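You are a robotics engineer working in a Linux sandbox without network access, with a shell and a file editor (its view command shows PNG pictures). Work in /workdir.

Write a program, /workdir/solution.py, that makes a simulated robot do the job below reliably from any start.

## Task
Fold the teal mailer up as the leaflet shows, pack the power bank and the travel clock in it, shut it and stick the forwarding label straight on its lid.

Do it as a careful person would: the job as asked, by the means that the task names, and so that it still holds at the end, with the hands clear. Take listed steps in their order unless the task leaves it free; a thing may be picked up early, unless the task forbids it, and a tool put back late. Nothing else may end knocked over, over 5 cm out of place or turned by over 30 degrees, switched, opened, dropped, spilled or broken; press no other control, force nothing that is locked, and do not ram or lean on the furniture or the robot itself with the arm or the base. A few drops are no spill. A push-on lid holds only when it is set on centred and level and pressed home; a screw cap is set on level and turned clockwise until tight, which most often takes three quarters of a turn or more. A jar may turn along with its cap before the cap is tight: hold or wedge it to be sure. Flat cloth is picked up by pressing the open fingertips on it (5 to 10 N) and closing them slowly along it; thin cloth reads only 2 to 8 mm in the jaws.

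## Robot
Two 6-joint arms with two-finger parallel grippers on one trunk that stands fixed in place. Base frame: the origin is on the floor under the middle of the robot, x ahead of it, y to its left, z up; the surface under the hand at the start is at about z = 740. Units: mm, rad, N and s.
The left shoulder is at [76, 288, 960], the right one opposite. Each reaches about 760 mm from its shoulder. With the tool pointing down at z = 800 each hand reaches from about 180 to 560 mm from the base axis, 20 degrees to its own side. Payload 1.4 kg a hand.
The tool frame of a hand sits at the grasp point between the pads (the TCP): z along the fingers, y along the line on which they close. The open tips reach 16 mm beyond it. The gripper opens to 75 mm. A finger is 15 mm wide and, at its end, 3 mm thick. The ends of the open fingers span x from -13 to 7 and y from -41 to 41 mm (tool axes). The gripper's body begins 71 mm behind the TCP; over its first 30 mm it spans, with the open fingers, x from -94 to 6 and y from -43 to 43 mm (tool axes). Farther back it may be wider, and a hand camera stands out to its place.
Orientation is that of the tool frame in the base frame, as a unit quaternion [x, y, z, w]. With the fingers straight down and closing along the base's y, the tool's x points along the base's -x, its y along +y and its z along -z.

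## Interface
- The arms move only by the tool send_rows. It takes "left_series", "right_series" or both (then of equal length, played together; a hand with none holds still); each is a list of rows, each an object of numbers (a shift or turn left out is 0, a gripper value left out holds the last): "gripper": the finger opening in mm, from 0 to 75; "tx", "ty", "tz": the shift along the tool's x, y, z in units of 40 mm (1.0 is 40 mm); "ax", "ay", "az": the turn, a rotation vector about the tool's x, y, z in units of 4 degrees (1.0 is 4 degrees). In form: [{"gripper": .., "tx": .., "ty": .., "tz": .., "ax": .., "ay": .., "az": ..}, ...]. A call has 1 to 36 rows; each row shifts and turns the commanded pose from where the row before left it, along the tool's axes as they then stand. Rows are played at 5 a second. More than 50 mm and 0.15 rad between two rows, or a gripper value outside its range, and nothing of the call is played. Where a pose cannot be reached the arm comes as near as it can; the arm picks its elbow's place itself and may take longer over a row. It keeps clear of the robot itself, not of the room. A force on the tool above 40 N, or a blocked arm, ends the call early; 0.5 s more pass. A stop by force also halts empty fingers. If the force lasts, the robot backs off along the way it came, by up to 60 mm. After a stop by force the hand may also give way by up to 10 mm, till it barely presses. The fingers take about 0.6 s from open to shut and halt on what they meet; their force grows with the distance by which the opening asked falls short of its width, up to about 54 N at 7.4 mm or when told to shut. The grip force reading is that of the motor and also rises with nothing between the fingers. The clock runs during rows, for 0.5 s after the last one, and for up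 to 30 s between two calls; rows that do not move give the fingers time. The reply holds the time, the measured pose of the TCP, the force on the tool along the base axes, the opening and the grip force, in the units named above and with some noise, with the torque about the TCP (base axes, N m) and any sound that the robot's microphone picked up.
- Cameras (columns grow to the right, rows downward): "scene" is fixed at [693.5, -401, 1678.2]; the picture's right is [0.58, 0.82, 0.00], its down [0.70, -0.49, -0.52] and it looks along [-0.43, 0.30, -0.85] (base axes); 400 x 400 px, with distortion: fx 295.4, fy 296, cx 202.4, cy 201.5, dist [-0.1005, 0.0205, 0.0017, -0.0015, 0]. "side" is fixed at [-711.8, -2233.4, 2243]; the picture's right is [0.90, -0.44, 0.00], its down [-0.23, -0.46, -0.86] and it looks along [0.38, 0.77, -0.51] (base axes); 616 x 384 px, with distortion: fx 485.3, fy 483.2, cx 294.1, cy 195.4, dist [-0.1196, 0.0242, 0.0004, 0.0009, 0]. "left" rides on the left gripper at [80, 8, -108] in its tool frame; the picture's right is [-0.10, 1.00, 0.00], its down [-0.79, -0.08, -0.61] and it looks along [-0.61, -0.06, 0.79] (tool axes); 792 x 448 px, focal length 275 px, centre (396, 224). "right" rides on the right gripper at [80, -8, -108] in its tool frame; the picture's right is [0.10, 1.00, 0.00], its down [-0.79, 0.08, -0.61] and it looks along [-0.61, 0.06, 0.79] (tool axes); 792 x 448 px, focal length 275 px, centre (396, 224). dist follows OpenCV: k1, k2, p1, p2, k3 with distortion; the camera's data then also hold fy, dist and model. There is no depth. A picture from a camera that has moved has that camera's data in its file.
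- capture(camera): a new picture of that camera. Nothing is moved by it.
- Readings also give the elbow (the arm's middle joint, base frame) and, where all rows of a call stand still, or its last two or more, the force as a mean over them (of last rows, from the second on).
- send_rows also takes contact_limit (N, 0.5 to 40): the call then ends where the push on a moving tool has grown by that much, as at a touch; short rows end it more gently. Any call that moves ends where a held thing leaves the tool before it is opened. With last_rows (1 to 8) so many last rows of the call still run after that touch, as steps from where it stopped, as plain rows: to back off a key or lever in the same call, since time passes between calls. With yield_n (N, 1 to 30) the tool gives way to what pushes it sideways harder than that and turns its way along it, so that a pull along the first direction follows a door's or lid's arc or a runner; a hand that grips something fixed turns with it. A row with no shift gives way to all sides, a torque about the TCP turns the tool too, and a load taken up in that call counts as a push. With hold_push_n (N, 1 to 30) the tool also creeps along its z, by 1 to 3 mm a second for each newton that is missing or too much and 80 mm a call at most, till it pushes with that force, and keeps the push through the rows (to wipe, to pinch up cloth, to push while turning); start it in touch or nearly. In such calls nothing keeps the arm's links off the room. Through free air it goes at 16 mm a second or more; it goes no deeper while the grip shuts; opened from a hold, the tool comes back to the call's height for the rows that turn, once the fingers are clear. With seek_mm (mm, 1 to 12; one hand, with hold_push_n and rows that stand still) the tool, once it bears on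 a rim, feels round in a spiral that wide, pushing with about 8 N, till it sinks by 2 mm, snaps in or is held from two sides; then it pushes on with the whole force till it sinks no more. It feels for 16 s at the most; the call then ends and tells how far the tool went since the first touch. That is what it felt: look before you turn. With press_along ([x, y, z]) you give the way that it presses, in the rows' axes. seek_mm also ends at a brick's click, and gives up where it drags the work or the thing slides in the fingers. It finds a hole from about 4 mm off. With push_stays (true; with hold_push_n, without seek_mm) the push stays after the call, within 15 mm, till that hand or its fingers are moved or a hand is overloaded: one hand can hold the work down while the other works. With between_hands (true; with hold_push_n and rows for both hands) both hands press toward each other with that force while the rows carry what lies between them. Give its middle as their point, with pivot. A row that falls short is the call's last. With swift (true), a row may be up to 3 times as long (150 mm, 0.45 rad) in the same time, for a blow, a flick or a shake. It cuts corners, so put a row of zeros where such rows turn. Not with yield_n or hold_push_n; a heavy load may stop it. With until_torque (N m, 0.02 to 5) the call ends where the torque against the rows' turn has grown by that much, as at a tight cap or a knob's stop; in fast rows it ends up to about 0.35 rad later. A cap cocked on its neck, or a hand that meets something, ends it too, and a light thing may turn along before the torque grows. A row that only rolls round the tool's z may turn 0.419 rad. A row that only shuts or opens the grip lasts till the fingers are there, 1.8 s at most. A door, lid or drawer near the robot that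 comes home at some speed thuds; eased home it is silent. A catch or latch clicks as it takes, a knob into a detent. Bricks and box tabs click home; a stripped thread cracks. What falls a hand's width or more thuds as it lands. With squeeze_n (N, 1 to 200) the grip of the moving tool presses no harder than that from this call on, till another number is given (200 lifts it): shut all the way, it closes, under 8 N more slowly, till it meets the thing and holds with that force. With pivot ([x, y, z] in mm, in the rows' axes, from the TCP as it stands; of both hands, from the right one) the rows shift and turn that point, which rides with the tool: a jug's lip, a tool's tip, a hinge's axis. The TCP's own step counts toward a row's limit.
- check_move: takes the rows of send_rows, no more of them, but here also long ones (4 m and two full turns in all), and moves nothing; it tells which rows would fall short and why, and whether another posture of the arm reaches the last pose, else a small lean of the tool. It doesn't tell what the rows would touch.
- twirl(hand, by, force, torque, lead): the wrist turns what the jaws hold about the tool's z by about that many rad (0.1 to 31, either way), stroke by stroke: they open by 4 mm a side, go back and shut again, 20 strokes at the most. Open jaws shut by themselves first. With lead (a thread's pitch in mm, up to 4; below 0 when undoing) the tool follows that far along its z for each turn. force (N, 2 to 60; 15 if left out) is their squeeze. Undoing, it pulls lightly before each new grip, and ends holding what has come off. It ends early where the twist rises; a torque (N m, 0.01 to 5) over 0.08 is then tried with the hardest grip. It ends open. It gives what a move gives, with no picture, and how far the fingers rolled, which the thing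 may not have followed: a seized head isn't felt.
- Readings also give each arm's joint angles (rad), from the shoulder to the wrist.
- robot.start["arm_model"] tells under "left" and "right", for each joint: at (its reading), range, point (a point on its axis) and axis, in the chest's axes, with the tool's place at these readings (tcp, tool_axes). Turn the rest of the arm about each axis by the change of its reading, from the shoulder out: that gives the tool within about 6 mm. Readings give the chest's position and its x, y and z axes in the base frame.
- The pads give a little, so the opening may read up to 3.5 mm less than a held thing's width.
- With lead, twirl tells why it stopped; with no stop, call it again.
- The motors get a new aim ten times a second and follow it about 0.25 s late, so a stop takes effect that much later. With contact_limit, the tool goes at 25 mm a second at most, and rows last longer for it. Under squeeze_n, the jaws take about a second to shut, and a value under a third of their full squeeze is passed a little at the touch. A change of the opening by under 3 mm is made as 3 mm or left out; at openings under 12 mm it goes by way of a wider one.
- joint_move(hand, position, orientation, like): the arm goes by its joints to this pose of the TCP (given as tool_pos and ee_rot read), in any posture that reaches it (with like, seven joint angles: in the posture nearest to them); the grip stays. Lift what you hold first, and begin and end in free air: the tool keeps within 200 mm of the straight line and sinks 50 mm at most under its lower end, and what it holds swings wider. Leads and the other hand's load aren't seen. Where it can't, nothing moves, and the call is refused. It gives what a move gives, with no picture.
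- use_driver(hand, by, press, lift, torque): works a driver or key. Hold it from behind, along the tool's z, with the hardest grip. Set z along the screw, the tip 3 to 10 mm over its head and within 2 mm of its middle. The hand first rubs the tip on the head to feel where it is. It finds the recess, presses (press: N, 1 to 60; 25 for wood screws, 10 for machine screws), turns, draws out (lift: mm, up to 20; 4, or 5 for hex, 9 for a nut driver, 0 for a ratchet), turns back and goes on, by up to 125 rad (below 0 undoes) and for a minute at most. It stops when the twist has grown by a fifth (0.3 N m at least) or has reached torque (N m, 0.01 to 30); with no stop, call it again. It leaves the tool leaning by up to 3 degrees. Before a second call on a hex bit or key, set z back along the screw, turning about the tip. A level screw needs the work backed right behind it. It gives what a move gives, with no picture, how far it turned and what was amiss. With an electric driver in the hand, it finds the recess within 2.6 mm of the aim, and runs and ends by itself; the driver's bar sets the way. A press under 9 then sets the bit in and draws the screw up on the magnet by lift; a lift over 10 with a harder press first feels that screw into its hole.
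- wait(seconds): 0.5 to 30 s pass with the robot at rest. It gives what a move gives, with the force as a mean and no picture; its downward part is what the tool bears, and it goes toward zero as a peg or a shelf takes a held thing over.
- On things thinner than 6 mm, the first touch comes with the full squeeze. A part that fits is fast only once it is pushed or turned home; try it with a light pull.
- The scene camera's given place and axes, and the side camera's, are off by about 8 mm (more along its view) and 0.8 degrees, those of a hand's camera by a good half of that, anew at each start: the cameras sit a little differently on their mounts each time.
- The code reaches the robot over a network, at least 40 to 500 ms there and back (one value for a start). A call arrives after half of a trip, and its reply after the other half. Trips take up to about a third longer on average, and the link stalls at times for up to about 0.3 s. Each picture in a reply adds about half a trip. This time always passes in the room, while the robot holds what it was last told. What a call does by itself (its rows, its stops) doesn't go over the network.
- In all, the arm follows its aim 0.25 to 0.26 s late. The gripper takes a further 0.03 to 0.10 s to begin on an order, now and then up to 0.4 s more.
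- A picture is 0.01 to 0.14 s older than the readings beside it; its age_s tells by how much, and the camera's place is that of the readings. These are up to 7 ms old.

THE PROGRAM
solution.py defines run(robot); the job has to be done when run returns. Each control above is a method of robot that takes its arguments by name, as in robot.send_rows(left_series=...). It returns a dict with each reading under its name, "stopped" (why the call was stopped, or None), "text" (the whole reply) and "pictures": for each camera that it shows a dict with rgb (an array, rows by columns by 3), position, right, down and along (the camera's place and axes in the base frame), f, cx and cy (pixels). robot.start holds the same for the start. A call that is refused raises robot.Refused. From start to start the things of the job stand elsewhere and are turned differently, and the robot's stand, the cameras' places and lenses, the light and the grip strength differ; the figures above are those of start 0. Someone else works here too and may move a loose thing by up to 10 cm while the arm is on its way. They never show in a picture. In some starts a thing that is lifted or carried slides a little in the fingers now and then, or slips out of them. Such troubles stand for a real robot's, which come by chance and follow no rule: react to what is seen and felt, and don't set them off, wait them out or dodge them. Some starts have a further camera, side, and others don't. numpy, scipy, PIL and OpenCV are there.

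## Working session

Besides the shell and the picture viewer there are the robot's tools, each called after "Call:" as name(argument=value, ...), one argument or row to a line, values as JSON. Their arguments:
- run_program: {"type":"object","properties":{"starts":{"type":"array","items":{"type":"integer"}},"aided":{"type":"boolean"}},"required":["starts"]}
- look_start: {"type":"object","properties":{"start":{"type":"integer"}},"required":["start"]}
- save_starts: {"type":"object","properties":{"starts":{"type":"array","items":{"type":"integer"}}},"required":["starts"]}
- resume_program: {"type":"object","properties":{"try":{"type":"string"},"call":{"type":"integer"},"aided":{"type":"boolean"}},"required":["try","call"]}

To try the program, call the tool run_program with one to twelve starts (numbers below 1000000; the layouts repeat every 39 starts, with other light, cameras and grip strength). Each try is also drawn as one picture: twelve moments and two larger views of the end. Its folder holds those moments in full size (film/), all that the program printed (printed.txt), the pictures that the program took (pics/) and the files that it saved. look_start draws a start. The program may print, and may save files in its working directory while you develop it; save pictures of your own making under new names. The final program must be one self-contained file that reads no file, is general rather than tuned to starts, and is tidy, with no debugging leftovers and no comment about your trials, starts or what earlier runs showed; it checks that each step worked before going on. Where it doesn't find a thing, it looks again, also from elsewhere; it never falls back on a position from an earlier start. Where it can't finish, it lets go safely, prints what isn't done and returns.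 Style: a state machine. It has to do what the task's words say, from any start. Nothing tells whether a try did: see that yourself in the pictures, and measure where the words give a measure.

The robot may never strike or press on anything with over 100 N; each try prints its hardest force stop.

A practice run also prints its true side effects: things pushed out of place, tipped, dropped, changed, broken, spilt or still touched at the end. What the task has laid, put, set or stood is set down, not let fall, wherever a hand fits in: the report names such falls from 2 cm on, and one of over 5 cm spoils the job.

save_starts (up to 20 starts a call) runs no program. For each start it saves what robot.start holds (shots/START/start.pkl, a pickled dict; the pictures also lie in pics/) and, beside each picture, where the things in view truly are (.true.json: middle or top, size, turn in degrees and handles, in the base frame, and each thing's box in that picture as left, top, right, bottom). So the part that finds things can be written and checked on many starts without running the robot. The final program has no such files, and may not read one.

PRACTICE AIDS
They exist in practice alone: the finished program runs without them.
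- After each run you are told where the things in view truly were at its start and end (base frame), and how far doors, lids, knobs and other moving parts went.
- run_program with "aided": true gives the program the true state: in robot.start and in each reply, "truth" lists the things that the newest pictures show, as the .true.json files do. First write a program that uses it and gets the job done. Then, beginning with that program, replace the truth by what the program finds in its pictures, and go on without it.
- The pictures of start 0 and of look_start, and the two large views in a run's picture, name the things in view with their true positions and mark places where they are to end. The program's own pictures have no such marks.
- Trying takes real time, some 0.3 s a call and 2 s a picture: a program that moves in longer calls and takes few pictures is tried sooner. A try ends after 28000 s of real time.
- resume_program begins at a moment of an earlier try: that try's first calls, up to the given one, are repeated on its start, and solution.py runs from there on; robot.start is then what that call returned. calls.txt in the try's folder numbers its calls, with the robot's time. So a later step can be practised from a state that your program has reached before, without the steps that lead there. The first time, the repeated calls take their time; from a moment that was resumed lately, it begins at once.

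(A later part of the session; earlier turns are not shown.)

Call:
run_program(
  starts=[78,43,56,61,62,76,68,129,65,71,60,63],
  aided=true,
)

```text
start 78: the program ran to its end; ended at 872 s after 293 calls; force stops 0; side effects: none; picture: runs/123_start78/film.png
truly, at the start (base frame, mm): teal mailer middle [290.0, 27.0, 741.0], turned -71.0 degrees; power bank middle [243.0, -371.0, 748.0], turned -86.0 degrees; teal mailer inside top [294.0, 28.0, 743.0], turned -71.0 degrees; travel clock middle [377.0, -241.0, 749.0], turned -43.0 degrees; forwarding label middle [371.0, 370.0, 815.0], turned -119.0 degrees; teal mailer left back ear middle [336.0, 159.0, 741.0], turned to 0.0 degrees (shut 90.0, open 0.0); teal mailer left outer wall middle [251.0, 140.0, 741.0], turned to -0.0 degrees (shut 90.0, open 0.0); teal mailer back wall middle [374.0, 56.0, 741.0], turned to -0.0 degrees (shut 90.0, open 0.0); teal mailer left wall top middle [240.0, 173.0, 741.0], turned to -0.0 degrees (shut 90.0, open 0.0); teal mailer right inner wall middle [352.0, -152.0, 741.0], turned to 0.0 degrees (shut 90.0, open 0.0); teal mailer right wall top middle [341.0, -119.0, 741.0], turned to -0.0 degrees (shut 90.0, open 0.0); teal mailer right front ear middle [244.0, -105.0, 741.0], turned to -0.0 degrees (shut 90.0, open 0.0); teal mailer left lid wing middle [423.0, 179.0, 741.0], turned to 0.0 degrees (shut 90.0, open 0.0); teal mailer left inner wall middle [228.0, 206.0, 741.0], turned to 0.0 degrees (shut 90.0, open 0.0); teal mailer right outer wall middle [330.0, -87.0, 741.0], turned to -0.0 degrees (shut 90.0, open 0.0); teal mailer left front ear middle [172.0, 102.0, 741.0], turned to -0.0 degrees (shut 90.0, open 0.0)
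truly, at the end (base frame, mm): teal mailer middle [341.0, -108.0, 742.0], turned -152.0 degrees; power bank middle [305.0, -516.0, 748.0], turned -114.0 degrees; teal mailer inside top [343.0, -112.0, 743.0], turned -152.0 degrees; travel clock middle [426.0, -456.0, 749.0], turned -114.0 degrees; forwarding label middle [371.0, 370.0, 815.0], turned -119.0 degrees; label feeder middle [413.0, 347.0, 777.0], turned -119.0 degrees; teal mailer right lid wing middle [334.0, -310.0, 742.0], turned to 0.3 degrees (shut 90.0, open 0.0); teal mailer right back ear middle [285.0, -236.0, 742.0], turned to 0.1 degrees (shut 90.0, open 0.0); teal mailer back wall middle [383.0, -186.0, 742.0], turned to 0.0 degrees (shut 90.0, open 0.0); teal mailer lid middle [423.0, -262.0, 742.0], turned to -0.1 degrees (shut 90.0, open 0.0); teal mailer right outer wall middle [235.0, -164.0, 742.0], turned to 0.0 degrees (shut 90.0, open 0.0); teal mailer tuck flap middle [462.0, -336.0, 742.0], turned to 0.0 degrees (shut 90.0, open 0.0); teal mailer right wall top middle [204.0, -181.0, 742.0], turned to 0.2 degrees (shut 90.0, open 0.0); teal mailer right inner wall middle [174.0, -197.0, 742.0], turned to 0.2 degrees (shut 90.0, open 0.0); teal mailer left lid wing middle [512.0, -216.0, 742.0], turned to 1.2 degrees (shut 90.0, open 0.0); teal mailer left back ear middle [479.0, -133.0, 742.0], turned to 1.1 degrees (shut 90.0, open 0.0)
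truly, parts that move: teal mailer left back ear turns from 90 (shut) to 0 (open) degrees: 0 at the start, 0 to 1.4 on the way, 1.1 at the end; teal mailer left outer wall turns from 90 (shut) to 0 (open) degrees: -0 at the start, -0 to 1.3 on the way, 0 at the end; teal mailer back wall turns from 90 (shut) to 0 (open) degrees: -0 at the start, -0.1 to -0 on the way, 0 at the end; teal mailer left wall top turns from 90 (shut) to 0 (open) degrees: -0 at the start, -0.2 to 0.2 on the way, 0.1 at the end; teal mailer right inner wall turns from 90 (shut) to 0 (open) degrees: 0 at the start, 0 to 0.2 on the way, 0.2 at the end; teal mailer right wall top turns from 90 (shut) to 0 (open) degrees: -0 at the start, -0.2 to 0.2 on the way, 0.2 at the end; teal mailer right front ear turns from 90 (shut) to 0 (open) degrees: -0 at the start, -0 to 0.1 on the way, 0 at the end; teal mailer left lid wing turns from 90 (shut) to 0 (open) degrees: 0 at the start, 0 to 1.2 on the way, 1.2 at the end

start 43: the program ran to its end; ended at 1906 s after 842 calls; force stops 0; side effects: none; picture: runs/123_start43/film.png
truly, at the start (base frame, mm): teal mailer middle [295.0, 94.0, 741.0], turned -133.0 degrees; power bank middle [542.0, -280.0, 748.0], turned -101.0 degrees; teal mailer inside top [298.0, 91.0, 743.0], turned -133.0 degrees; travel clock middle [344.0, -200.0, 749.0], turned 43.0 degrees; forwarding label middle [297.0, 472.0, 815.0], turned -109.0 degrees; teal mailer left outer wall middle [377.0, 181.0, 741.0], turned to -0.0 degrees (shut 90.0, open 0.0); teal mailer right lid wing middle [354.0, -99.0, 741.0], turned to 0.0 degrees (shut 90.0, open 0.0); teal mailer left wall top middle [401.0, 207.0, 741.0], turned to 0.0 degrees (shut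 90.0, open 0.0); teal mailer right back ear middle [283.0, -46.0, 741.0], turned to 0.0 degrees (shut 90.0, open 0.0); teal mailer left front ear middle [307.0, 233.0, 741.0], turned to -0.0 degrees (shut 90.0, open 0.0); teal mailer left inner wall middle [424.0, 232.0, 741.0], turned to 0.0 degrees (shut 90.0, open 0.0); teal mailer left back ear middle [434.0, 115.0, 741.0], turned to 0.0 degrees (shut 90.0, open 0.0); teal mailer front wall middle [231.0, 154.0, 741.0], turned to 0.0 degrees (shut 90.0, open 0.0); teal mailer lid middle [423.0, -25.0, 741.0], turned to 0.0 degrees (shut 90.0, open 0.0); teal mailer back wall middle [360.0, 34.0, 741.0], turned to -0.0 degrees (shut 90.0, open 0.0); teal mailer right outer wall middle [213.0, 6.0, 741.0], turned to -0.0 degrees (shut 90.0, open 0.0)
truly, at the end (base frame, mm): teal mailer middle [438.0, 0.0, 741.0], turned -132.0 degrees; power bank middle [469.0, 19.0, 751.0], turned -134.0 degrees; travel clock middle [425.0, -28.0, 752.0], turned 48.0 degrees; forwarding label middle [424.0, -12.0, 804.0], turned -133.0 degrees; label feeder middle [285.0, 467.0, 777.0], turned -111.0 degrees; teal mailer right wall top middle [382.0, -64.0, 805.0], turned to 85.3 degrees (shut 90.0, open 0.0); teal mailer right back ear middle [405.0, -84.0, 771.0], turned to 89.5 degrees (shut 90.0, open 0.0); teal mailer right outer wall middle [379.0, -66.0, 773.0], turned to 89.6 degrees (shut 90.0, open 0.0); teal mailer right inner wall middle [384.0, -61.0, 774.0], turned to 94.0 degrees (shut 90.0, open 0.0); teal mailer right lid wing middle [388.0, -58.0, 779.0], turned to 91.3 degrees (shut 90.0, open 0.0); teal mailer front wall middle [396.0, 37.0, 773.0], turned to 89.4 degrees (shut 90.0, open 0.0); teal mailer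 tuck flap middle [398.0, 35.0, 772.0], turned to 88.2 degrees (shut 90.0, open 0.0); teal mailer left front ear middle [472.0, 84.0, 772.0], turned to 89.5 degrees (shut 90.0, open 0.0); teal mailer left wall top middle [495.0, 63.0, 805.0], turned to 87.3 degrees (shut 90.0, open 0.0); teal mailer left outer wall middle [497.0, 65.0, 773.0], turned to 89.6 degrees (shut 90.0, open 0.0); teal mailer left inner wall middle [493.0, 60.0, 774.0], turned to 92.1 degrees (shut 90.0, open 0.0)
truly, parts that move: teal mailer left outer wall turns from 90 (shut) to 0 (open) degrees: -0 at the start, -0.2 to 90.4 on the way, 89.6 at the end; teal mailer right lid wing turns from 90 (shut) to 0 (open) degrees: 0 at the start, 0 to 167.6 on the way, 91.3 at the end; teal mailer left wall top turns from 90 (shut) to 0 (open) degrees: 0 at the start, -0.1 to 98.1 on the way, 87.3 at the end; teal mailer right back ear turns from 90 (shut) to 0 (open) degrees: 0 at the start, -28.3 to 156.4 on the way, 89.5 at the end; teal mailer left front ear turns from 90 (shut) to 0 (open) degrees: -0 at the start, -59 to 172 on the way, 89.5 at the end; teal mailer left inner wall turns from 90 (shut) to 0 (open) degrees: 0 at the start, 0 to 111.3 on the way, 92.1 at the end; teal mailer left back ear turns from 90 (shut) to 0 (open) degrees: 0 at the start, -30.5 to 152.8 on the way, 89.5 at the end; teal mailer front wall turns from 90 (shut) to 0 (open) degrees: 0 at the start, 0 to 156.7 on the way, 89.4 at the end

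start 56: the program ran to its end; ended at 1523 s after 762 calls; force stops 0; side effects: none; picture: runs/123_start56/film.png
truly, at the start (base frame, mm): teal mailer middle [340.0, 125.0, 741.0], turned -151.0 degrees; power bank middle [374.0, -310.0, 748.0], turned 52.0 degrees; teal mailer inside top [342.0, 121.0, 743.0], turned -151.0 degrees; travel clock middle [254.0, -141.0, 749.0], turned -82.0 degrees; forwarding label middle [368.0, 493.0, 815.0], turned -123.0 degrees; teal mailer right lid wing middle [336.0, -77.0, 741.0], turned to 0.0 degrees (shut 90.0, open 0.0); teal mailer right back ear middle [285.0, -4.0, 741.0], turned to 0.0 degrees (shut 90.0, open 0.0); teal mailer lid middle [424.0, -29.0, 741.0], turned to 0.0 degrees (shut 90.0, open 0.0); teal mailer front wall middle [298.0, 202.0, 741.0], turned to 0.0 degrees (shut 90.0, open 0.0); teal mailer tuck flap middle [463.0, -101.0, 741.0], turned to 0.0 degrees (shut 90.0, open 0.0); teal mailer left front ear middle [395.0, 253.0, 741.0], turned to -0.0 degrees (shut 90.0, open 0.0); teal mailer back wall middle [382.0, 47.0, 741.0], turned to -0.0 degrees (shut 90.0, open 0.0); teal mailer right outer wall middle [235.0, 67.0, 741.0], turned to -0.0 degrees (shut 90.0, open 0.0); teal mailer left outer wall middle [446.0, 182.0, 741.0], turned to -0.0 degrees (shut 90.0, open 0.0); teal mailer right front ear middle [202.0, 148.0, 741.0], turned to -0.0 degrees (shut 90.0, open 0.0); teal mailer right wall top middle [204.0, 51.0, 741.0], turned to -0.0 degrees (shut 90.0, open 0.0)
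truly, at the end (base frame, mm): teal mailer middle [436.0, 14.0, 741.0], turned -130.0 degrees; power bank middle [462.0, 36.0, 751.0], turned 50.0 degrees; teal mailer inside top [439.0, 12.0, 743.0], turned -130.0 degrees; travel clock middle [420.0, -13.0, 752.0], turned -130.0 degrees; forwarding label middle [422.0, -1.0, 804.0], turned -133.0 degrees; label feeder middle [407.0, 466.0, 777.0], turned -123.0 degrees; teal mailer right wall top middle [382.0, -51.0, 805.0], turned to 85.1 degrees (shut 90.0, open 0.0); teal mailer right back ear middle [405.0, -71.0, 771.0], turned to 89.5 degrees (shut 90.0, open 0.0); teal mailer right outer wall middle [380.0, -54.0, 773.0], turned to 89.6 degrees (shut 90.0, open 0.0); teal mailer right inner wall middle [384.0, -48.0, 774.0], turned to 94.3 degrees (shut 90.0, open 0.0); teal mailer right lid wing middle [388.0, -46.0, 779.0], turned to 90.4 degrees (shut 90.0, open 0.0); teal mailer right front ear middle [357.0, -31.0, 772.0], turned to 89.5 degrees (shut 90.0, open 0.0); teal mailer front wall middle [393.0, 51.0, 773.0], turned to 89.4 degrees (shut 90.0, open 0.0); teal mailer tuck flap middle [395.0, 49.0, 772.0], turned to 88.1 degrees (shut 90.0, open 0.0); teal mailer left front ear middle [466.0, 100.0, 772.0], turned to 89.5 degrees (shut 90.0, open 0.0); teal mailer left wall top middle [491.0, 80.0, 805.0], turned to 82.9 degrees (shut 90.0, open 0.0)
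truly, parts that move: teal mailer right lid wing turns from 90 (shut) to 0 (open) degrees: 0 at the start, 0 to 168.4 on the way, 90.4 at the end; teal mailer right back ear turns from 90 (shut) to 0 (open) degrees: 0 at the start, -28 to 156.3 on the way, 89.5 at the end; teal mailer lid turns from 90 (shut) to 0 (open) degrees: 0 at the start, -28.7 to 91.5 on the way, 91.4 at the end; teal mailer front wall turns from 90 (shut) to 0 (open) degrees: 0 at the start, -0.1 to 152.6 on the way, 89.4 at the end; teal mailer tuck flap turns from 90 (shut) to 0 (open) degrees: 0 at the start, 0 to 124.5 on the way, 88.1 at the end; teal mailer left front ear turns from 90 (shut) to 0 (open) degrees: -0 at the start, -45.1 to 168.7 on the way, 89.5 at the end; teal mailer back wall turns from 90 (shut) to 0 (open) degrees: -0 at the start, -5.6 to 148.6 on the way, 91 at the end; teal mailer right outer wall turns from 90 (shut) to 0 (open) degrees: -0 at the start, -0 to 90.4 on the way, 89.6 at the end

start 61: the program ran to its end; ended at 745 s after 300 calls; force stops 0; side effects: none; picture: runs/123_start61/film.png
truly, at the start (base frame, mm): teal mailer middle [366.0, 197.0, 741.0], turned 163.0 degrees; power bank middle [421.0, -286.0, 748.0], turned 127.0 degrees; teal mailer inside top [365.0, 193.0, 743.0], turned 163.0 degrees; travel clock middle [274.0, -292.0, 749.0], turned -46.0 degrees; forwarding label middle [445.0, 377.0, 815.0], turned -94.0 degrees; teal mailer tuck flap middle [292.0, -49.0, 741.0], turned to 0.0 degrees (shut 90.0, open 0.0); teal mailer back wall middle [341.0, 113.0, 741.0], turned to -0.0 degrees (shut 90.0, open 0.0); teal mailer front wall middle [391.0, 281.0, 741.0], turned to 0.0 degrees (shut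 90.0, open 0.0); teal mailer right outer wall middle [251.0, 232.0, 741.0], turned to -0.0 degrees (shut 90.0, open 0.0); teal mailer lid middle [316.0, 30.0, 741.0], turned to 0.0 degrees (shut 90.0, open 0.0); teal mailer right back ear middle [236.0, 146.0, 741.0], turned to 0.0 degrees (shut 90.0, open 0.0); teal mailer right front ear middle [286.0, 312.0, 741.0], turned to -0.0 degrees (shut 90.0, open 0.0); teal mailer right lid wing middle [220.0, 58.0, 741.0], turned to 0.0 degrees (shut 90.0, open 0.0); teal mailer right wall top middle [218.0, 242.0, 741.0], turned to 0.0 degrees (shut 90.0, open 0.0); teal mailer left outer wall middle [481.0, 162.0, 741.0], turned to -0.0 degrees (shut 90.0, open 0.0); teal mailer left lid wing middle [412.0, 1.0, 741.0], turned to 0.0 degrees (shut 90.0, open 0.0)
truly, at the end (base frame, mm): teal mailer middle [339.0, -97.0, 742.0], turned -123.0 degrees; power bank middle [529.0, -411.0, 748.0], turned 64.0 degrees; teal mailer inside top [343.0, -99.0, 743.0], turned -123.0 degrees; travel clock middle [331.0, -404.0, 749.0], turned -66.0 degrees; forwarding label middle [445.0, 377.0, 815.0], turned -94.0 degrees; teal mailer right back ear middle [353.0, -236.0, 742.0], turned to 0.1 degrees (shut 90.0, open 0.0); teal mailer right wall top middle [255.0, -227.0, 742.0], turned to 0.4 degrees (shut 90.0, open 0.0); teal mailer right outer wall middle [274.0, -197.0, 742.0], turned to -0.3 degrees (shut 90.0, open 0.0); teal mailer right inner wall middle [237.0, -256.0, 742.0], turned to 0.0 degrees (shut 90.0, open 0.0); teal mailer right lid wing middle [432.0, -276.0, 742.0], turned to 1.1 degrees (shut 90.0, open 0.0); teal mailer right front ear middle [221.0, -147.0, 770.0], turned to -30.3 degrees (shut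 90.0, open 0.0); teal mailer back wall middle [413.0, -144.0, 742.0], turned to -0.3 degrees (shut 90.0, open 0.0); label feeder middle [493.0, 374.0, 777.0], turned -94.0 degrees; teal mailer front wall middle [289.0, -64.0, 773.0], turned to 83.7 degrees (shut 90.0, open 0.0); teal mailer lid middle [486.0, -191.0, 742.0], turned to 0.3 degrees (shut 90.0, open 0.0); teal mailer left front ear middle [336.0, 32.0, 770.0], turned to -30.2 degrees (shut 90.0, open 0.0)
truly, parts that move: teal mailer tuck flap turns from 90 (shut) to 0 (open) degrees: 0 at the start, 0 to 0.2 on the way, 0.1 at the end; teal mailer back wall turns from 90 (shut) to 0 (open) degrees: -0 at the start, -0.3 to 2.2 on the way, -0.3 at the end; teal mailer front wall turns from 90 (shut) to 0 (open) degrees: 0 at the start, 0 to 155.9 on the way, 83.7 at the end; teal mailer right outer wall turns from 90 (shut) to 0 (open) degrees: -0 at the start, -0.3 to 0.5 on the way, -0.3 at the end; teal mailer lid turns from 90 (shut) to 0 (open) degrees: 0 at the start, 0 to 1 on the way, 0.3 at the end; teal mailer right back ear turns from 90 (shut) to 0 (open) degrees: 0 at the start, -0.5 to 1.4 on the way, 0.1 at the end; teal mailer right front ear turns from 90 (shut) to 0 (open) degrees: -0 at the start, -56.5 to -0 on the way, -30.3 at the end; teal mailer right lid wing turns from 90 (shut) to 0 (open) degrees: 0 at the start, 0 to 1.2 on the way, 1.1 at the end

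start 62: the program ran to its end; ended at 1795 s after 842 calls; force stops 0; side effects: none; picture: runs/123_start62/film.png
truly, at the start (base frame, mm): teal mailer middle [295.0, 163.0, 741.0], turned -92.0 degrees; power bank middle [360.0, -89.0, 748.0], turned 140.0 degrees; teal mailer inside top [299.0, 163.0, 743.0], turned -92.0 degrees; travel clock middle [477.0, -44.0, 749.0], turned 68.0 degrees; forwarding label middle [397.0, 482.0, 815.0], turned -98.0 degrees; teal mailer left outer wall middle [300.0, 283.0, 741.0], turned to -0.0 degrees (shut 90.0, open 0.0); teal mailer left wall top middle [302.0, 318.0, 741.0], turned to -0.0 degrees (shut 90.0, open 0.0); teal mailer left front ear middle [213.0, 277.0, 741.0], turned to -0.0 degrees (shut 90.0, open 0.0); teal mailer left inner wall middle [303.0, 352.0, 741.0], turned to 0.0 degrees (shut 90.0, open 0.0); teal mailer left back ear middle [386.0, 270.0, 741.0], turned to 0.0 degrees (shut 90.0, open 0.0); teal mailer front wall middle [208.0, 167.0, 741.0], turned to 0.0 degrees (shut 90.0, open 0.0); teal mailer back wall middle [383.0, 160.0, 741.0], turned to -0.0 degrees (shut 90.0, open 0.0); teal mailer left lid wing middle [474.0, 256.0, 741.0], turned to 0.0 degrees (shut 90.0, open 0.0); teal mailer lid middle [470.0, 156.0, 741.0], turned to 0.0 degrees (shut 90.0, open 0.0); label feeder middle [445.0, 475.0, 777.0], turned -98.0 degrees; teal mailer right front ear middle [204.0, 57.0, 741.0], turned to -0.0 degrees (shut 90.0, open 0.0)
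truly, at the end (base frame, mm): teal mailer middle [429.0, 5.0, 741.0], turned -133.0 degrees; power bank middle [456.0, 23.0, 751.0], turned 46.0 degrees; travel clock middle [414.0, -23.0, 752.0], turned 46.0 degrees; forwarding label middle [419.0, -3.0, 804.0], turned -131.0 degrees; label feeder middle [445.0, 475.0, 777.0], turned -98.0 degrees; teal mailer right wall top middle [371.0, -57.0, 805.0], turned to 85.0 degrees (shut 90.0, open 0.0); teal mailer right back ear middle [394.0, -78.0, 771.0], turned to 89.5 degrees (shut 90.0, open 0.0); teal mailer right outer wall middle [369.0, -60.0, 773.0], turned to 89.6 degrees (shut 90.0, open 0.0); teal mailer right inner wall middle [374.0, -54.0, 774.0], turned to 94.3 degrees (shut 90.0, open 0.0); teal mailer right lid wing middle [378.0, -52.0, 779.0], turned to 90.7 degrees (shut 90.0, open 0.0); teal mailer front wall middle [388.0, 44.0, 773.0], turned to 89.3 degrees (shut 90.0, open 0.0); teal mailer tuck flap middle [390.0, 42.0, 772.0], turned to 88.3 degrees (shut 90.0, open 0.0); teal mailer left front ear middle [464.0, 89.0, 772.0], turned to 89.5 degrees (shut 90.0, open 0.0); teal mailer left wall top middle [487.0, 67.0, 805.0], turned to 82.3 degrees (shut 90.0, open 0.0); teal mailer left lid wing middle [482.0, 61.0, 779.0], turned to 90.4 degrees (shut 90.0, open 0.0); teal mailer left inner wall middle [485.0, 65.0, 774.0], turned to 97.0 degrees (shut 90.0, open 0.0)
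truly, parts that move: teal mailer left outer wall turns from 90 (shut) to 0 (open) degrees: -0 at the start, -0.1 to 90.4 on the way, 89.6 at the end; teal mailer left wall top turns from 90 (shut) to 0 (open) degrees: -0 at the start, -0.2 to 99.3 on the way, 82.3 at the end; teal mailer left front ear turns from 90 (shut) to 0 (open) degrees: -0 at the start, -47.7 to 165.2 on the way, 89.5 at the end; teal mailer left inner wall turns from 90 (shut) to 0 (open) degrees: 0 at the start, 0 to 109.8 on the way, 97 at the end; teal mailer left back ear turns from 90 (shut) to 0 (open) degrees: 0 at the start, -37 to 157.6 on the way, 89.5 at the end; teal mailer front wall turns from 90 (shut) to 0 (open) degrees: 0 at the start, 0 to 153.3 on the way, 89.3 at the end; teal mailer back wall turns from 90 (shut) to 0 (open) degrees: -0 at the start, -4 to 150.3 on the way, 91.1 at the end; teal mailer left lid wing turns from 90 (shut) to 0 (open) degrees: 0 at the start, 0 to 167.9 on the way, 90.4 at the end

start 76: the program ran to its end; ended at 513 s after 231 calls; force stops 4, the hardest at 40 N; side effects: none; picture: runs/123_start76/film.png
truly, at the start (base frame, mm): teal mailer middle [377.0, 9.0, 741.0], turned -84.0 degrees; power bank middle [685.0, -129.0, 748.0], turned -148.0 degrees; teal mailer inside top [381.0, 9.0, 743.0], turned -84.0 degrees; travel clock middle [367.0, -344.0, 749.0], turned -83.0 degrees; forwarding label middle [504.0, 278.0, 815.0], turned -104.0 degrees; teal mailer right inner wall middle [396.0, -180.0, 741.0], turned to 0.0 degrees (shut 90.0, open 0.0); teal mailer right wall top middle [392.0, -146.0, 741.0], turned to -0.0 degrees (shut 90.0, open 0.0); teal mailer right outer wall middle [389.0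, -111.0, 741.0], turned to -0.0 degrees (shut 90.0, open 0.0); teal mailer right front ear middle [301.0, -110.0, 741.0], turned to -0.0 degrees (shut 90.0, open 0.0); teal mailer left front ear middle [279.0, 109.0, 741.0], turned to -0.0 degrees (shut 90.0, open 0.0); teal mailer right back ear middle [474.0, -92.0, 741.0], turned to -0.0 degrees (shut 90.0, open 0.0); teal mailer front wall middle [289.0, 0.0, 741.0], turned to 0.0 degrees (shut 90.0, open 0.0); teal mailer left outer wall middle [365.0, 128.0, 741.0], turned to -0.0 degrees (shut 90.0, open 0.0); teal mailer left wall top middle [361.0, 163.0, 741.0], turned to -0.0 degrees (shut 90.0, open 0.0); teal mailer left inner wall middle [358.0, 197.0, 741.0], turned to 0.0 degrees (shut 90.0, open 0.0); teal mailer back wall middle [464.0, 17.0, 741.0], turned to -0.0 degrees (shut 90.0, open 0.0)
truly, at the end (base frame, mm): teal mailer middle [377.0, 9.0, 741.0], turned -84.0 degrees; power bank middle [708.0, -125.0, 748.0], turned -147.0 degrees; teal mailer inside top [381.0, 9.0, 743.0], turned -84.0 degrees; travel clock middle [367.0, -344.0, 749.0], turned -83.0 degrees; forwarding label middle [504.0, 278.0, 815.0], turned -104.0 degrees; teal mailer right inner wall middle [396.0, -180.0, 741.0], turned to 0.0 degrees (shut 90.0, open 0.0); teal mailer right wall top middle [392.0, -146.0, 741.0], turned to -0.0 degrees (shut 90.0, open 0.0); teal mailer right front ear middle [301.0, -110.0, 741.0], turned to -0.0 degrees (shut 90.0, open 0.0); teal mailer right outer wall middle [389.0, -111.0, 741.0], turned to -0.0 degrees (shut 90.0, open 0.0); teal mailer left inner wall middle [358.0, 197.0, 741.0], turned to 0.0 degrees (shut 90.0, open 0.0); teal mailer right back ear middle [474.0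, -92.0, 741.0], turned to -0.0 degrees (shut 90.0, open 0.0); teal mailer left wall top middle [361.0, 163.0, 741.0], turned to -0.0 degrees (shut 90.0, open 0.0); teal mailer left front ear middle [279.0, 109.0, 741.0], turned to -0.0 degrees (shut 90.0, open 0.0); teal mailer left outer wall middle [365.0, 128.0, 741.0], turned to -0.0 degrees (shut 90.0, open 0.0); teal mailer front wall middle [289.0, 0.0, 741.0], turned to 0.0 degrees (shut 90.0, open 0.0); teal mailer right lid wing middle [561.0, -74.0, 741.0], turned to 0.0 degrees (shut 90.0, open 0.0)
truly, parts that move: teal mailer right inner wall turns from 90 (shut) to 0 (open) degrees: 0 at the start, 0 to 0 on the way, 0 at the end; teal mailer right wall top turns from 90 (shut) to 0 (open) degrees: -0 at the start, -0 to -0 on the way, -0 at the end; teal mailer right outer wall turns from 90 (shut) to 0 (open) degrees: -0 at the start, -0 to -0 on the way, -0 at the end; teal mailer right front ear turns from 90 (shut) to 0 (open) degrees: -0 at the start, -0 to -0 on the way, -0 at the end; teal mailer left front ear turns from 90 (shut) to 0 (open) degrees: -0 at the start, -0 to -0 on the way, -0 at the end; teal mailer right back ear turns from 90 (shut) to 0 (open) degrees: -0 at the start, -0 to -0 on the way, -0 at the end; teal mailer front wall turns from 90 (shut) to 0 (open) degrees: 0 at the start, 0 to 0 on the way, 0 at the end; teal mailer left outer wall turns from 90 (shut) to 0 (open) degrees: -0 at the start, -0 to -0 on the way, -0 at the end

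start 68: the program ran to its end; ended at 1703 s after 767 calls; force stops 0; side effects: none; picture: runs/123_start68/film.png
truly, at the start (base frame, mm): teal mailer middle [335.0, -11.0, 741.0], turned -104.0 degrees; power bank middle [291.0, -408.0, 748.0], turned -74.0 degrees; teal mailer inside top [339.0, -12.0, 743.0], turned -104.0 degrees; travel clock middle [512.0, -321.0, 749.0], turned 93.0 degrees; forwarding label middle [510.0, 161.0, 815.0], turned -101.0 degrees; teal mailer right inner wall middle [290.0, -195.0, 741.0], turned to 0.0 degrees (shut 90.0, open 0.0); teal mailer right wall top middle [298.0, -162.0, 741.0], turned to -0.0 degrees (shut 90.0, open 0.0); teal mailer front wall middle [250.0, 10.0, 741.0], turned to 0.0 degrees (shut 90.0, open 0.0); teal mailer left front ear middle [277.0, 116.0, 741.0], turned to -0.0 degrees (shut 90.0, open 0.0); teal mailer right outer wall middle [306.0, -128.0, 741.0], turned to -0.0 degrees (shut 90.0, open 0.0); teal mailer left outer wall middle [364.0, 105.0, 741.0], turned to -0.0 degrees (shut 90.0, open 0.0); teal mailer right back ear middle [393.0, -139.0, 741.0], turned to -0.0 degrees (shut 90.0, open 0.0); teal mailer left wall top middle [372.0, 139.0, 741.0], turned to -0.0 degrees (shut 90.0, open 0.0); teal mailer right front ear middle [225.0, -97.0, 741.0], turned to -0.0 degrees (shut 90.0, open 0.0); teal mailer left inner wall middle [380.0, 172.0, 741.0], turned to 0.0 degrees (shut 90.0, open 0.0); teal mailer back wall middle [421.0, -32.0, 741.0], turned to -0.0 degrees (shut 90.0, open 0.0)
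truly, at the end (base frame, mm): teal mailer middle [394.0, -22.0, 741.0], turned -91.0 degrees; power bank middle [413.0, -462.0, 748.0], turned -65.0 degrees; teal mailer inside top [398.0, -22.0, 743.0], turned -91.0 degrees; travel clock middle [293.0, -521.0, 749.0], turned 90.0 degrees; forwarding label middle [510.0, 161.0, 815.0], turned -101.0 degrees; teal mailer right inner wall middle [390.0, -211.0, 742.0], turned to 0.4 degrees (shut 90.0, open 0.0); teal mailer right wall top middle [391.0, -177.0, 742.0], turned to 0.3 degrees (shut 90.0, open 0.0); teal mailer left inner wall middle [398.0, 167.0, 742.0], turned to 0.0 degrees (shut 90.0, open 0.0); teal mailer right front ear middle [360.0, -108.0, 772.0], turned to 85.0 degrees (shut 90.0, open 0.0); teal mailer right outer wall middle [391.0, -142.0, 742.0], turned to 0.2 degrees (shut 90.0, open 0.0); teal mailer left wall top middle [397.0, 133.0, 742.0], turned to 0.4 degrees (shut 90.0, open 0.0); teal mailer left front ear middle [364.0, 64.0, 772.0], turned to 88.8 degrees (shut 90.0, open 0.0); teal mailer right back ear middle [439.0, -110.0, 779.0], turned to 84.0 degrees (shut 90.0, open 0.0); teal mailer right lid wing middle [498.0, -124.0, 849.0], turned to 0.6 degrees (shut 90.0, open 0.0); teal mailer left outer wall middle [396.0, 98.0, 742.0], turned to 0.0 degrees (shut 90.0, open 0.0); teal mailer front wall middle [337.0, -21.0, 773.0], turned to 89.5 degrees (shut 90.0, open 0.0)
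truly, parts that move: teal mailer right inner wall turns from 90 (shut) to 0 (open) degrees: 0 at the start, 0 to 1.2 on the way, 0.4 at the end; teal mailer right wall top turns from 90 (shut) to 0 (open) degrees: -0 at the start, -0.2 to 3 on the way, 0.3 at the end; teal mailer front wall turns from 90 (shut) to 0 (open) degrees: 0 at the start, 0 to 155.7 on the way, 89.5 at the end; teal mailer left front ear turns from 90 (shut) to 0 (open) degrees: -0 at the start, -55.7 to 171.7 on the way, 88.8 at the end; teal mailer right outer wall turns from 90 (shut) to 0 (open) degrees: -0 at the start, -0 to 9.2 on the way, 0.2 at the end; teal mailer left outer wall turns from 90 (shut) to 0 (open) degrees: -0 at the start, -2.3 to 1.4 on the way, 0 at the end; teal mailer right back ear turns from 90 (shut) to 0 (open) degrees: -0 at the start, -27.8 to 154.2 on the way, 84 at the end; teal mailer left wall top turns from 90 (shut) to 0 (open) degrees: -0 at the start, -0.2 to 1.4 on the way, 0.4 at the end

start 129: the program ran to its end; ended at 1973 s after 866 calls; force stops 0; side effects: none; picture: runs/123_start129/film.png
truly, at the start (base frame, mm): teal mailer middle [288.0, -25.0, 741.0], turned -98.0 degrees; power bank middle [426.0, -331.0, 748.0], turned -103.0 degrees; teal mailer inside top [292.0, -25.0, 743.0], turned -98.0 degrees; travel clock middle [550.0, -218.0, 749.0], turned 86.0 degrees; forwarding label middle [399.0, 234.0, 815.0], turned -55.0 degrees; teal mailer right inner wall middle [262.0, -212.0, 741.0], turned to 0.0 degrees (shut 90.0, open 0.0); teal mailer right wall top middle [267.0, -178.0, 741.0], turned to -0.0 degrees (shut 90.0, open 0.0); teal mailer left outer wall middle [305.0, 94.0, 741.0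], turned to -0.0 degrees (shut 90.0, open 0.0); teal mailer front wall middle [201.0, -13.0, 741.0], turned to 0.0 degrees (shut 90.0, open 0.0); teal mailer left front ear middle [218.0, 96.0, 741.0], turned to -0.0 degrees (shut 90.0, open 0.0); teal mailer right back ear middle [359.0, -146.0, 741.0], turned to -0.0 degrees (shut 90.0, open 0.0); teal mailer right outer wall middle [272.0, -144.0, 741.0], turned to -0.0 degrees (shut 90.0, open 0.0); teal mailer left wall top middle [310.0, 129.0, 741.0], turned to -0.0 degrees (shut 90.0, open 0.0); teal mailer back wall middle [376.0, -37.0, 741.0], turned to -0.0 degrees (shut 90.0, open 0.0); teal mailer left back ear middle [389.0, 72.0, 741.0], turned to 0.0 degrees (shut 90.0, open 0.0); teal mailer left inner wall middle [315.0, 163.0, 741.0], turned to 0.0 degrees (shut 90.0, open 0.0)
truly, at the end (base frame, mm): teal mailer middle [433.0, 29.0, 741.0], turned -128.0 degrees; power bank middle [460.0, 53.0, 751.0], turned -130.0 degrees; travel clock middle [423.0, 0.0, 752.0], turned 52.0 degrees; forwarding label middle [420.0, 26.0, 804.0], turned -125.0 degrees; label feeder middle [433.0, 261.0, 777.0], turned -55.0 degrees; teal mailer right wall top middle [381.0, -38.0, 804.0], turned to 92.5 degrees (shut 90.0, open 0.0); teal mailer right back ear middle [405.0, -57.0, 771.0], turned to 89.5 degrees (shut 90.0, open 0.0); teal mailer right outer wall middle [379.0, -40.0, 773.0], turned to 89.6 degrees (shut 90.0, open 0.0); teal mailer right inner wall middle [383.0, -35.0, 773.0], turned to 86.8 degrees (shut 90.0, open 0.0); teal mailer right lid wing middle [387.0, -32.0, 779.0], turned to 91.1 degrees (shut 90.0, open 0.0); teal mailer front wall middle [389.0, 64.0, 773.0], turned to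 89.4 degrees (shut 90.0, open 0.0); teal mailer tuck flap middle [391.0, 62.0, 772.0], turned to 88.2 degrees (shut 90.0, open 0.0); teal mailer left wall top middle [486.0, 96.0, 805.0], turned to 88.7 degrees (shut 90.0, open 0.0); teal mailer left lid wing middle [482.0, 88.0, 779.0], turned to 91.3 degrees (shut 90.0, open 0.0); teal mailer left outer wall middle [488.0, 99.0, 773.0], turned to 89.6 degrees (shut 90.0, open 0.0); teal mailer left inner wall middle [484.0, 93.0, 774.0], turned to 90.7 degrees (shut 90.0, open 0.0)
truly, parts that move: teal mailer right inner wall turns from 90 (shut) to 0 (open) degrees: 0 at the start, 0 to 101.2 on the way, 86.8 at the end; teal mailer right wall top turns from 90 (shut) to 0 (open) degrees: -0 at the start, -0.1 to 99.5 on the way, 92.5 at the end; teal mailer left outer wall turns from 90 (shut) to 0 (open) degrees: -0 at the start, -0.1 to 91 on the way, 89.6 at the end; teal mailer front wall turns from 90 (shut) to 0 (open) degrees: 0 at the start, 0 to 153.6 on the way, 89.4 at the end; teal mailer left front ear turns from 90 (shut) to 0 (open) degrees: -0 at the start, -48.6 to 172 on the way, 89.5 at the end; teal mailer right back ear turns from 90 (shut) to 0 (open) degrees: -0 at the start, -27.8 to 155.6 on the way, 89.5 at the end; teal mailer right outer wall turns from 90 (shut) to 0 (open) degrees: -0 at the start, -0.2 to 90.5 on the way, 89.6 at the end; teal mailer left wall top turns from 90 (shut) to 0 (open) degrees: -0 at the start, -0.2 to 98.7 on the way, 88.7 at the end

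start 65: the program ran to its end; ended at 1822 s after 783 calls; force stops 0; side effects: none; picture: runs/123_start65/film.png
truly, at the start (base frame, mm): teal mailer middle [529.0, -103.0, 741.0], turned 110.0 degrees; power bank middle [565.0, -385.0, 748.0], turned -141.0 degrees; teal mailer inside top [525.0, -104.0, 743.0], turned 110.0 degrees; travel clock middle [416.0, -341.0, 749.0], turned -21.0 degrees; forwarding label middle [394.0, 299.0, 815.0], turned -92.0 degrees; teal mailer right back ear middle [411.0, -28.0, 741.0], turned to 0.0 degrees (shut 90.0, open 0.0); teal mailer right inner wall middle [466.0, 75.0, 741.0], turned to 0.0 degrees (shut 90.0, open 0.0); teal mailer right lid wing middle [331.0, -67.0, 741.0], turned to 0.0 degrees (shut 90.0, open 0.0); teal mailer right wall top middle [477.0, 43.0, 741.0], turned to 0.0 degrees (shut 90.0, open 0.0); teal mailer right outer wall middle [489.0, 10.0, 741.0], turned to -0.0 degrees (shut 90.0, open 0.0); teal mailer tuck flap middle [287.0, -189.0, 741.0], turned to -0.0 degrees (shut 90.0, open 0.0); teal mailer left lid wing middle [398.0, -256.0, 741.0], turned to 0.0 degrees (shut 90.0, open 0.0); teal mailer lid middle [365.0, -161.0, 741.0], turned to 0.0 degrees (shut 90.0, open 0.0); label feeder middle [442.0, 297.0, 777.0], turned -92.0 degrees; teal mailer back wall middle [446.0, -132.0, 741.0], turned to -0.0 degrees (shut 90.0, open 0.0); teal mailer right front ear middle [574.0, 30.0, 741.0], turned to -0.0 degrees (shut 90.0, open 0.0)
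truly, at the end (base frame, mm): teal mailer middle [434.0, 13.0, 741.0], turned -131.0 degrees; power bank middle [461.0, 33.0, 751.0], turned -133.0 degrees; travel clock middle [422.0, -19.0, 752.0], turned -131.0 degrees; forwarding label middle [422.0, 2.0, 804.0], turned -131.0 degrees; label feeder middle [442.0, 298.0, 777.0], turned -93.0 degrees; teal mailer right wall top middle [378.0, -51.0, 805.0], turned to 85.0 degrees (shut 90.0, open 0.0); teal mailer right outer wall middle [376.0, -54.0, 773.0], turned to 89.6 degrees (shut 90.0, open 0.0); teal mailer right inner wall middle [381.0, -48.0, 774.0], turned to 94.3 degrees (shut 90.0, open 0.0); teal mailer right lid wing middle [384.0, -46.0, 779.0], turned to 89.6 degrees (shut 90.0, open 0.0); teal mailer right front ear middle [354.0, -30.0, 772.0], turned to 89.5 degrees (shut 90.0, open 0.0); teal mailer front wall middle [391.0, 50.0, 773.0], turned to 89.4 degrees (shut 90.0, open 0.0); teal mailer tuck flap middle [393.0, 48.0, 772.0], turned to 88.1 degrees (shut 90.0, open 0.0); teal mailer left front ear middle [466.0, 98.0, 772.0], turned to 89.5 degrees (shut 90.0, open 0.0); teal mailer left wall top middle [490.0, 77.0, 805.0], turned to 83.6 degrees (shut 90.0, open 0.0); teal mailer left lid wing middle [485.0, 70.0, 779.0], turned to 91.6 degrees (shut 90.0, open 0.0); teal mailer left inner wall middle [487.0, 75.0, 774.0], turned to 95.7 degrees (shut 90.0, open 0.0)
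truly, parts that move: teal mailer right back ear turns from 90 (shut) to 0 (open) degrees: 0 at the start, -28.8 to 156.2 on the way, 89.5 at the end; teal mailer right inner wall turns from 90 (shut) to 0 (open) degrees: 0 at the start, -0.1 to 107.6 on the way, 94.3 at the end; teal mailer right lid wing turns from 90 (shut) to 0 (open) degrees: 0 at the start, 0 to 166.9 on the way, 89.6 at the end; teal mailer right wall top turns from 90 (shut) to 0 (open) degrees: 0 at the start, 0 to 98.8 on the way, 85 at the end; teal mailer right outer wall turns from 90 (shut) to 0 (open) degrees: -0 at the start, -0 to 90.4 on the way, 89.6 at the end; teal mailer tuck flap turns from 90 (shut) to 0 (open) degrees: -0 at the start, -0 to 120.5 on the way, 88.1 at the end; teal mailer left lid wing turns from 90 (shut) to 0 (open) degrees: 0 at the start, 0 to 169 on the way, 91.6 at the end; teal mailer lid turns from 90 (shut) to 0 (open) degrees: 0 at the start, -25.2 to 91.5 on the way, 91.5 at the end

start 71: the program ran to its end; ended at 1658 s after 825 calls; force stops 0; side effects: none; picture: runs/123_start71/film.png
truly, at the start (base frame, mm): teal mailer middle [332.0, 160.0, 741.0], turned -120.0 degrees; power bank middle [474.0, -108.0, 748.0], turned 144.0 degrees; teal mailer inside top [336.0, 158.0, 743.0], turned -120.0 degrees; travel clock middle [329.0, -202.0, 749.0], turned 163.0 degrees; forwarding label middle [524.0, 448.0, 815.0], turned -112.0 degrees; teal mailer right inner wall middle [239.0, -4.0, 741.0], turned to -0.0 degrees (shut 90.0, open 0.0); teal mailer right wall top middle [256.0, 26.0, 741.0], turned to -0.0 degrees (shut 90.0, open 0.0); teal mailer right outer wall middle [273.0, 56.0, 741.0], turned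 to -0.0 degrees (shut 90.0, open 0.0); teal mailer right back ear middle [353.0, 22.0, 741.0], turned to -0.0 degrees (shut 90.0, open 0.0); teal mailer left front ear middle [311.0, 299.0, 741.0], turned to -0.0 degrees (shut 90.0, open 0.0); teal mailer front wall middle [256.0, 204.0, 741.0], turned to 0.0 degrees (shut 90.0, open 0.0); teal mailer left outer wall middle [392.0, 265.0, 741.0], turned to -0.0 degrees (shut 90.0, open 0.0); teal mailer right front ear middle [203.0, 108.0, 741.0], turned to -0.0 degrees (shut 90.0, open 0.0); teal mailer left wall top middle [409.0, 295.0, 741.0], turned to -0.0 degrees (shut 90.0, open 0.0); teal mailer right lid wing middle [435.0, -13.0, 741.0], turned to 0.0 degrees (shut 90.0, open 0.0); teal mailer left inner wall middle [426.0, 325.0, 741.0], turned to 0.0 degrees (shut 90.0, open 0.0)
truly, at the end (base frame, mm): teal mailer middle [425.0, 22.0, 741.0], turned -126.0 degrees; power bank middle [448.0, 41.0, 751.0], turned 52.0 degrees; travel clock middle [412.0, -11.0, 752.0], turned 54.0 degrees; forwarding label middle [415.0, 13.0, 804.0], turned -127.0 degrees; teal mailer right wall top middle [374.0, -47.0, 805.0], turned to 87.7 degrees (shut 90.0, open 0.0); teal mailer right outer wall middle [372.0, -50.0, 773.0], turned to 89.6 degrees (shut 90.0, open 0.0); teal mailer right back ear middle [399.0, -65.0, 771.0], turned to 89.5 degrees (shut 90.0, open 0.0); teal mailer right inner wall middle [377.0, -44.0, 774.0], turned to 91.7 degrees (shut 90.0, open 0.0); teal mailer right lid wing middle [380.0, -41.0, 779.0], turned to 89.1 degrees (shut 90.0, open 0.0); teal mailer right front ear middle [349.0, -28.0, 772.0], turned to 89.5 degrees (shut 90.0, open 0.0); teal mailer front wall middle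 [379.0, 55.0, 773.0], turned to 89.4 degrees (shut 90.0, open 0.0); teal mailer left front ear middle [449.0, 109.0, 772.0], turned to 89.5 degrees (shut 90.0, open 0.0); teal mailer tuck flap middle [381.0, 53.0, 772.0], turned to 88.2 degrees (shut 90.0, open 0.0); label feeder middle [545.0, 430.0, 777.0], turned -110.0 degrees; teal mailer left wall top middle [475.0, 90.0, 805.0], turned to 83.1 degrees (shut 90.0, open 0.0); teal mailer left outer wall middle [477.0, 93.0, 773.0], turned to 89.6 degrees (shut 90.0, open 0.0)
truly, parts that move: teal mailer right inner wall turns from 90 (shut) to 0 (open) degrees: -0 at the start, -0.1 to 110.1 on the way, 91.7 at the end; teal mailer right wall top turns from 90 (shut) to 0 (open) degrees: -0 at the start, -0.1 to 99.5 on the way, 87.7 at the end; teal mailer right outer wall turns from 90 (shut) to 0 (open) degrees: -0 at the start, -0.1 to 90.4 on the way, 89.6 at the end; teal mailer right back ear turns from 90 (shut) to 0 (open) degrees: -0 at the start, -27.9 to 150.3 on the way, 89.5 at the end; teal mailer left front ear turns from 90 (shut) to 0 (open) degrees: -0 at the start, -50.6 to 172 on the way, 89.5 at the end; teal mailer front wall turns from 90 (shut) to 0 (open) degrees: 0 at the start, 0 to 154.3 on the way, 89.4 at the end; teal mailer left outer wall turns from 90 (shut) to 0 (open) degrees: -0 at the start, -0.1 to 90.4 on the way, 89.6 at the end; teal mailer right front ear turns from 90 (shut) to 0 (open) degrees: -0 at the start, -50.8 to 172 on the way, 89.5 at the end

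start 60: the program ran to its end; ended at 1765 s after 791 calls; force stops 0; side effects: none; picture: runs/123_start60/film.png
truly, at the start (base frame, mm): teal mailer middle [359.0, -44.0, 741.0], turned -7.0 degrees; power bank middle [381.0, -235.0, 748.0], turned 6.0 degrees; teal mailer inside top [359.0, -40.0, 743.0], turned -7.0 degrees; travel clock middle [233.0, -259.0, 749.0], turned 163.0 degrees; forwarding label middle [271.0, 440.0, 815.0], turned -68.0 degrees; teal mailer left lid wing middle [280.0, 142.0, 741.0], turned to 0.0 degrees (shut 90.0, open 0.0); teal mailer lid middle [379.0, 130.0, 741.0], turned to 0.0 degrees (shut 90.0, open 0.0); teal mailer left back ear middle [260.0, 55.0, 741.0], turned to 0.0 degrees (shut 90.0, open 0.0); teal mailer back wall middle [369.0, 44.0, 741.0], turned to -0.0 degrees (shut 90.0, open 0.0); teal mailer tuck flap middle [389.0, 212.0, 741.0], turned to 0.0 degrees (shut 90.0, open 0.0); teal mailer front wall middle [348.0, -131.0, 741.0], turned to 0.0 degrees (shut 90.0, open 0.0); teal mailer left front ear middle [239.0, -117.0, 741.0], turned to -0.0 degrees (shut 90.0, open 0.0); teal mailer right lid wing middle [479.0, 118.0, 741.0], turned to 0.0 degrees (shut 90.0, open 0.0); teal mailer left outer wall middle [239.0, -30.0, 741.0], turned to -0.0 degrees (shut 90.0, open 0.0); teal mailer left wall top middle [205.0, -25.0, 741.0], turned to 0.0 degrees (shut 90.0, open 0.0); teal mailer right back ear middle [478.0, 29.0, 741.0], turned to 0.0 degrees (shut 90.0, open 0.0)
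truly, at the end (base frame, mm): teal mailer middle [430.0, 9.0, 741.0], turned -131.0 degrees; power bank middle [460.0, 29.0, 751.0], turned 48.0 degrees; teal mailer inside top [433.0, 7.0, 743.0], turned -131.0 degrees; travel clock middle [417.0, -22.0, 752.0], turned 38.0 degrees; forwarding label middle [418.0, 0.0, 804.0], turned -130.0 degrees; label feeder middle [315.0, 458.0, 777.0], turned -68.0 degrees; teal mailer right wall top middle [374.0, -55.0, 805.0], turned to 86.6 degrees (shut 90.0, open 0.0); teal mailer right outer wall middle [372.0, -57.0, 773.0], turned to 89.6 degrees (shut 90.0, open 0.0); teal mailer right inner wall middle [377.0, -52.0, 774.0], turned to 92.7 degrees (shut 90.0, open 0.0); teal mailer right lid wing middle [380.0, -49.0, 779.0], turned to 89.7 degrees (shut 90.0, open 0.0); teal mailer right front ear middle [350.0, -34.0, 772.0], turned to 89.5 degrees (shut 90.0, open 0.0); teal mailer front wall middle [388.0, 47.0, 773.0], turned to 89.4 degrees (shut 90.0, open 0.0); teal mailer tuck flap middle [390.0, 45.0, 772.0], turned to 88.2 degrees (shut 90.0, open 0.0); teal mailer left front ear middle [462.0, 94.0, 772.0], turned to 89.5 degrees (shut 90.0, open 0.0); teal mailer left wall top middle [486.0, 73.0, 805.0], turned to 87.2 degrees (shut 90.0, open 0.0); teal mailer left lid wing middle [482.0, 66.0, 779.0], turned to 90.5 degrees (shut 90.0, open 0.0)
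truly, parts that move: teal mailer left lid wing turns from 90 (shut) to 0 (open) degrees: 0 at the start, 0 to 169.7 on the way, 90.5 at the end; teal mailer lid turns from 90 (shut) to 0 (open) degrees: 0 at the start, -26.3 to 91.4 on the way, 91.4 at the end; teal mailer left back ear turns from 90 (shut) to 0 (open) degrees: 0 at the start, -14.5 to 160.1 on the way, 89.5 at the end; teal mailer back wall turns from 90 (shut) to 0 (open) degrees: -0 at the start, -4.7 to 148 on the way, 91 at the end; teal mailer tuck flap turns from 90 (shut) to 0 (open) degrees: 0 at the start, 0 to 119.3 on the way, 88.2 at the end; teal mailer front wall turns from 90 (shut) to 0 (open) degrees: 0 at the start, -0.1 to 154.8 on the way, 89.4 at the end; teal mailer left front ear turns from 90 (shut) to 0 (open) degrees: -0 at the start, -52.8 to 169 on the way, 89.5 at the end; teal mailer right lid wing turns from 90 (shut) to 0 (open) degrees: 0 at the start, 0 to 166.4 on the way, 89.7 at the end

start 63: the program ran to its end; ended at 1181 s after 562 calls; force stops 0; side effects: parcel left side is still touched; parcel left inner is still touched; parcel front is still touched; picture: runs/123_start63/film.png
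truly, at the start (base frame, mm): teal mailer middle [384.0, -31.0, 741.0], turned -106.0 degrees; power bank middle [515.0, -336.0, 748.0], turned -32.0 degrees; teal mailer inside top [388.0, -32.0, 743.0], turned -106.0 degrees; travel clock middle [399.0, -296.0, 749.0], turned 58.0 degrees; forwarding label middle [595.0, 299.0, 815.0], turned -96.0 degrees; teal mailer left front ear middle [332.0, 99.0, 741.0], turned to -0.0 degrees (shut 90.0, open 0.0); teal mailer front wall middle [300.0, -6.0, 741.0], turned to 0.0 degrees (shut 90.0, open 0.0); teal mailer left outer wall middle [418.0, 84.0, 741.0], turned to -0.0 degrees (shut 90.0, open 0.0); teal mailer left wall top middle [428.0, 118.0, 741.0], turned to -0.0 degrees (shut 90.0, open 0.0); teal mailer left inner wall middle [437.0, 151.0, 741.0], turned to 0.0 degrees (shut 90.0, open 0.0); teal mailer right front ear middle [270.0, -112.0, 741.0], turned to -0.0 degrees (shut 90.0, open 0.0); teal mailer right wall top middle [340.0, -179.0, 741.0], turned to -0.0 degrees (shut 90.0, open 0.0); teal mailer right inner wall middle [330.0, -212.0, 741.0], turned to 0.0 degrees (shut 90.0, open 0.0); teal mailer left back ear middle [498.0, 50.0, 741.0], turned to 0.0 degrees (shut 90.0, open 0.0); teal mailer right outer wall middle [350.0, -146.0, 741.0], turned to -0.0 degrees (shut 90.0, open 0.0); teal mailer back wall middle [468.0, -56.0, 741.0], turned to -0.0 degrees (shut 90.0, open 0.0)
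truly, at the end (base frame, mm): teal mailer middle [379.0, 49.0, 792.0], turned -104.0 degrees; power bank middle [515.0, -336.0, 748.0], turned -32.0 degrees; teal mailer inside top [383.0, 48.0, 792.0], turned -104.0 degrees; travel clock middle [389.0, -461.0, 749.0], turned 65.0 degrees; forwarding label middle [595.0, 299.0, 815.0], turned -96.0 degrees; teal mailer left inner wall middle [410.0, 107.0, 839.0], turned to 104.4 degrees (shut 90.0, open 0.0); teal mailer left outer wall middle [411.0, 126.0, 835.0], turned to 88.7 degrees (shut 90.0, open 0.0); teal mailer left front ear middle [381.0, 128.0, 846.0], turned to 89.4 degrees (shut 90.0, open 0.0); teal mailer left wall top middle [422.0, 116.0, 865.0], turned to 51.1 degrees (shut 90.0, open 0.0); teal mailer left back ear middle [444.0, 116.0, 823.0], turned to 89.2 degrees (shut 90.0, open 0.0); teal mailer front wall middle [337.0, 51.0, 842.0], turned to 88.6 degrees (shut 90.0, open 0.0); teal mailer back wall middle [445.0, 31.0, 797.0], turned to 81.8 degrees (shut 90.0, open 0.0); teal mailer left lid wing middle [509.0, 104.0, 888.0], turned to 0.5 degrees (shut 90.0, open 0.0); teal mailer lid middle [484.0, 9.0, 871.0], turned to 0.4 degrees (shut 90.0, open 0.0); teal mailer right front ear middle [340.0, -33.0, 818.0], turned to 93.7 degrees (shut 90.0, open 0.0); teal mailer right back ear middle [402.0, -50.0, 794.0], turned to 82.5 degrees (shut 90.0, open 0.0)
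truly, parts that move: teal mailer left front ear turns from 90 (shut) to 0 (open) degrees: -0 at the start, -55.3 to 165.5 on the way, 89.4 at the end; teal mailer front wall turns from 90 (shut) to 0 (open) degrees: 0 at the start, 0 to 155.5 on the way, 88.6 at the end; teal mailer left outer wall turns from 90 (shut) to 0 (open) degrees: -0 at the start, -0.5 to 90.5 on the way, 88.7 at the end; teal mailer left wall top turns from 90 (shut) to 0 (open) degrees: -0 at the start, -0.2 to 67.2 on the way, 51.1 at the end; teal mailer left inner wall turns from 90 (shut) to 0 (open) degrees: 0 at the start, 0 to 122.2 on the way, 104.4 at the end; teal mailer right front ear turns from 90 (shut) to 0 (open) degrees: -0 at the start, -55.3 to 172 on the way, 93.7 at the end; teal mailer right wall top turns from 90 (shut) to 0 (open) degrees: -0 at the start, -0 to 0.3 on the way, 0.2 at the end; teal mailer right inner wall turns from 90 (shut) to 0 (open) degrees: 0 at the start, -0.1 to 0 on the way, -0.1 at the end
```

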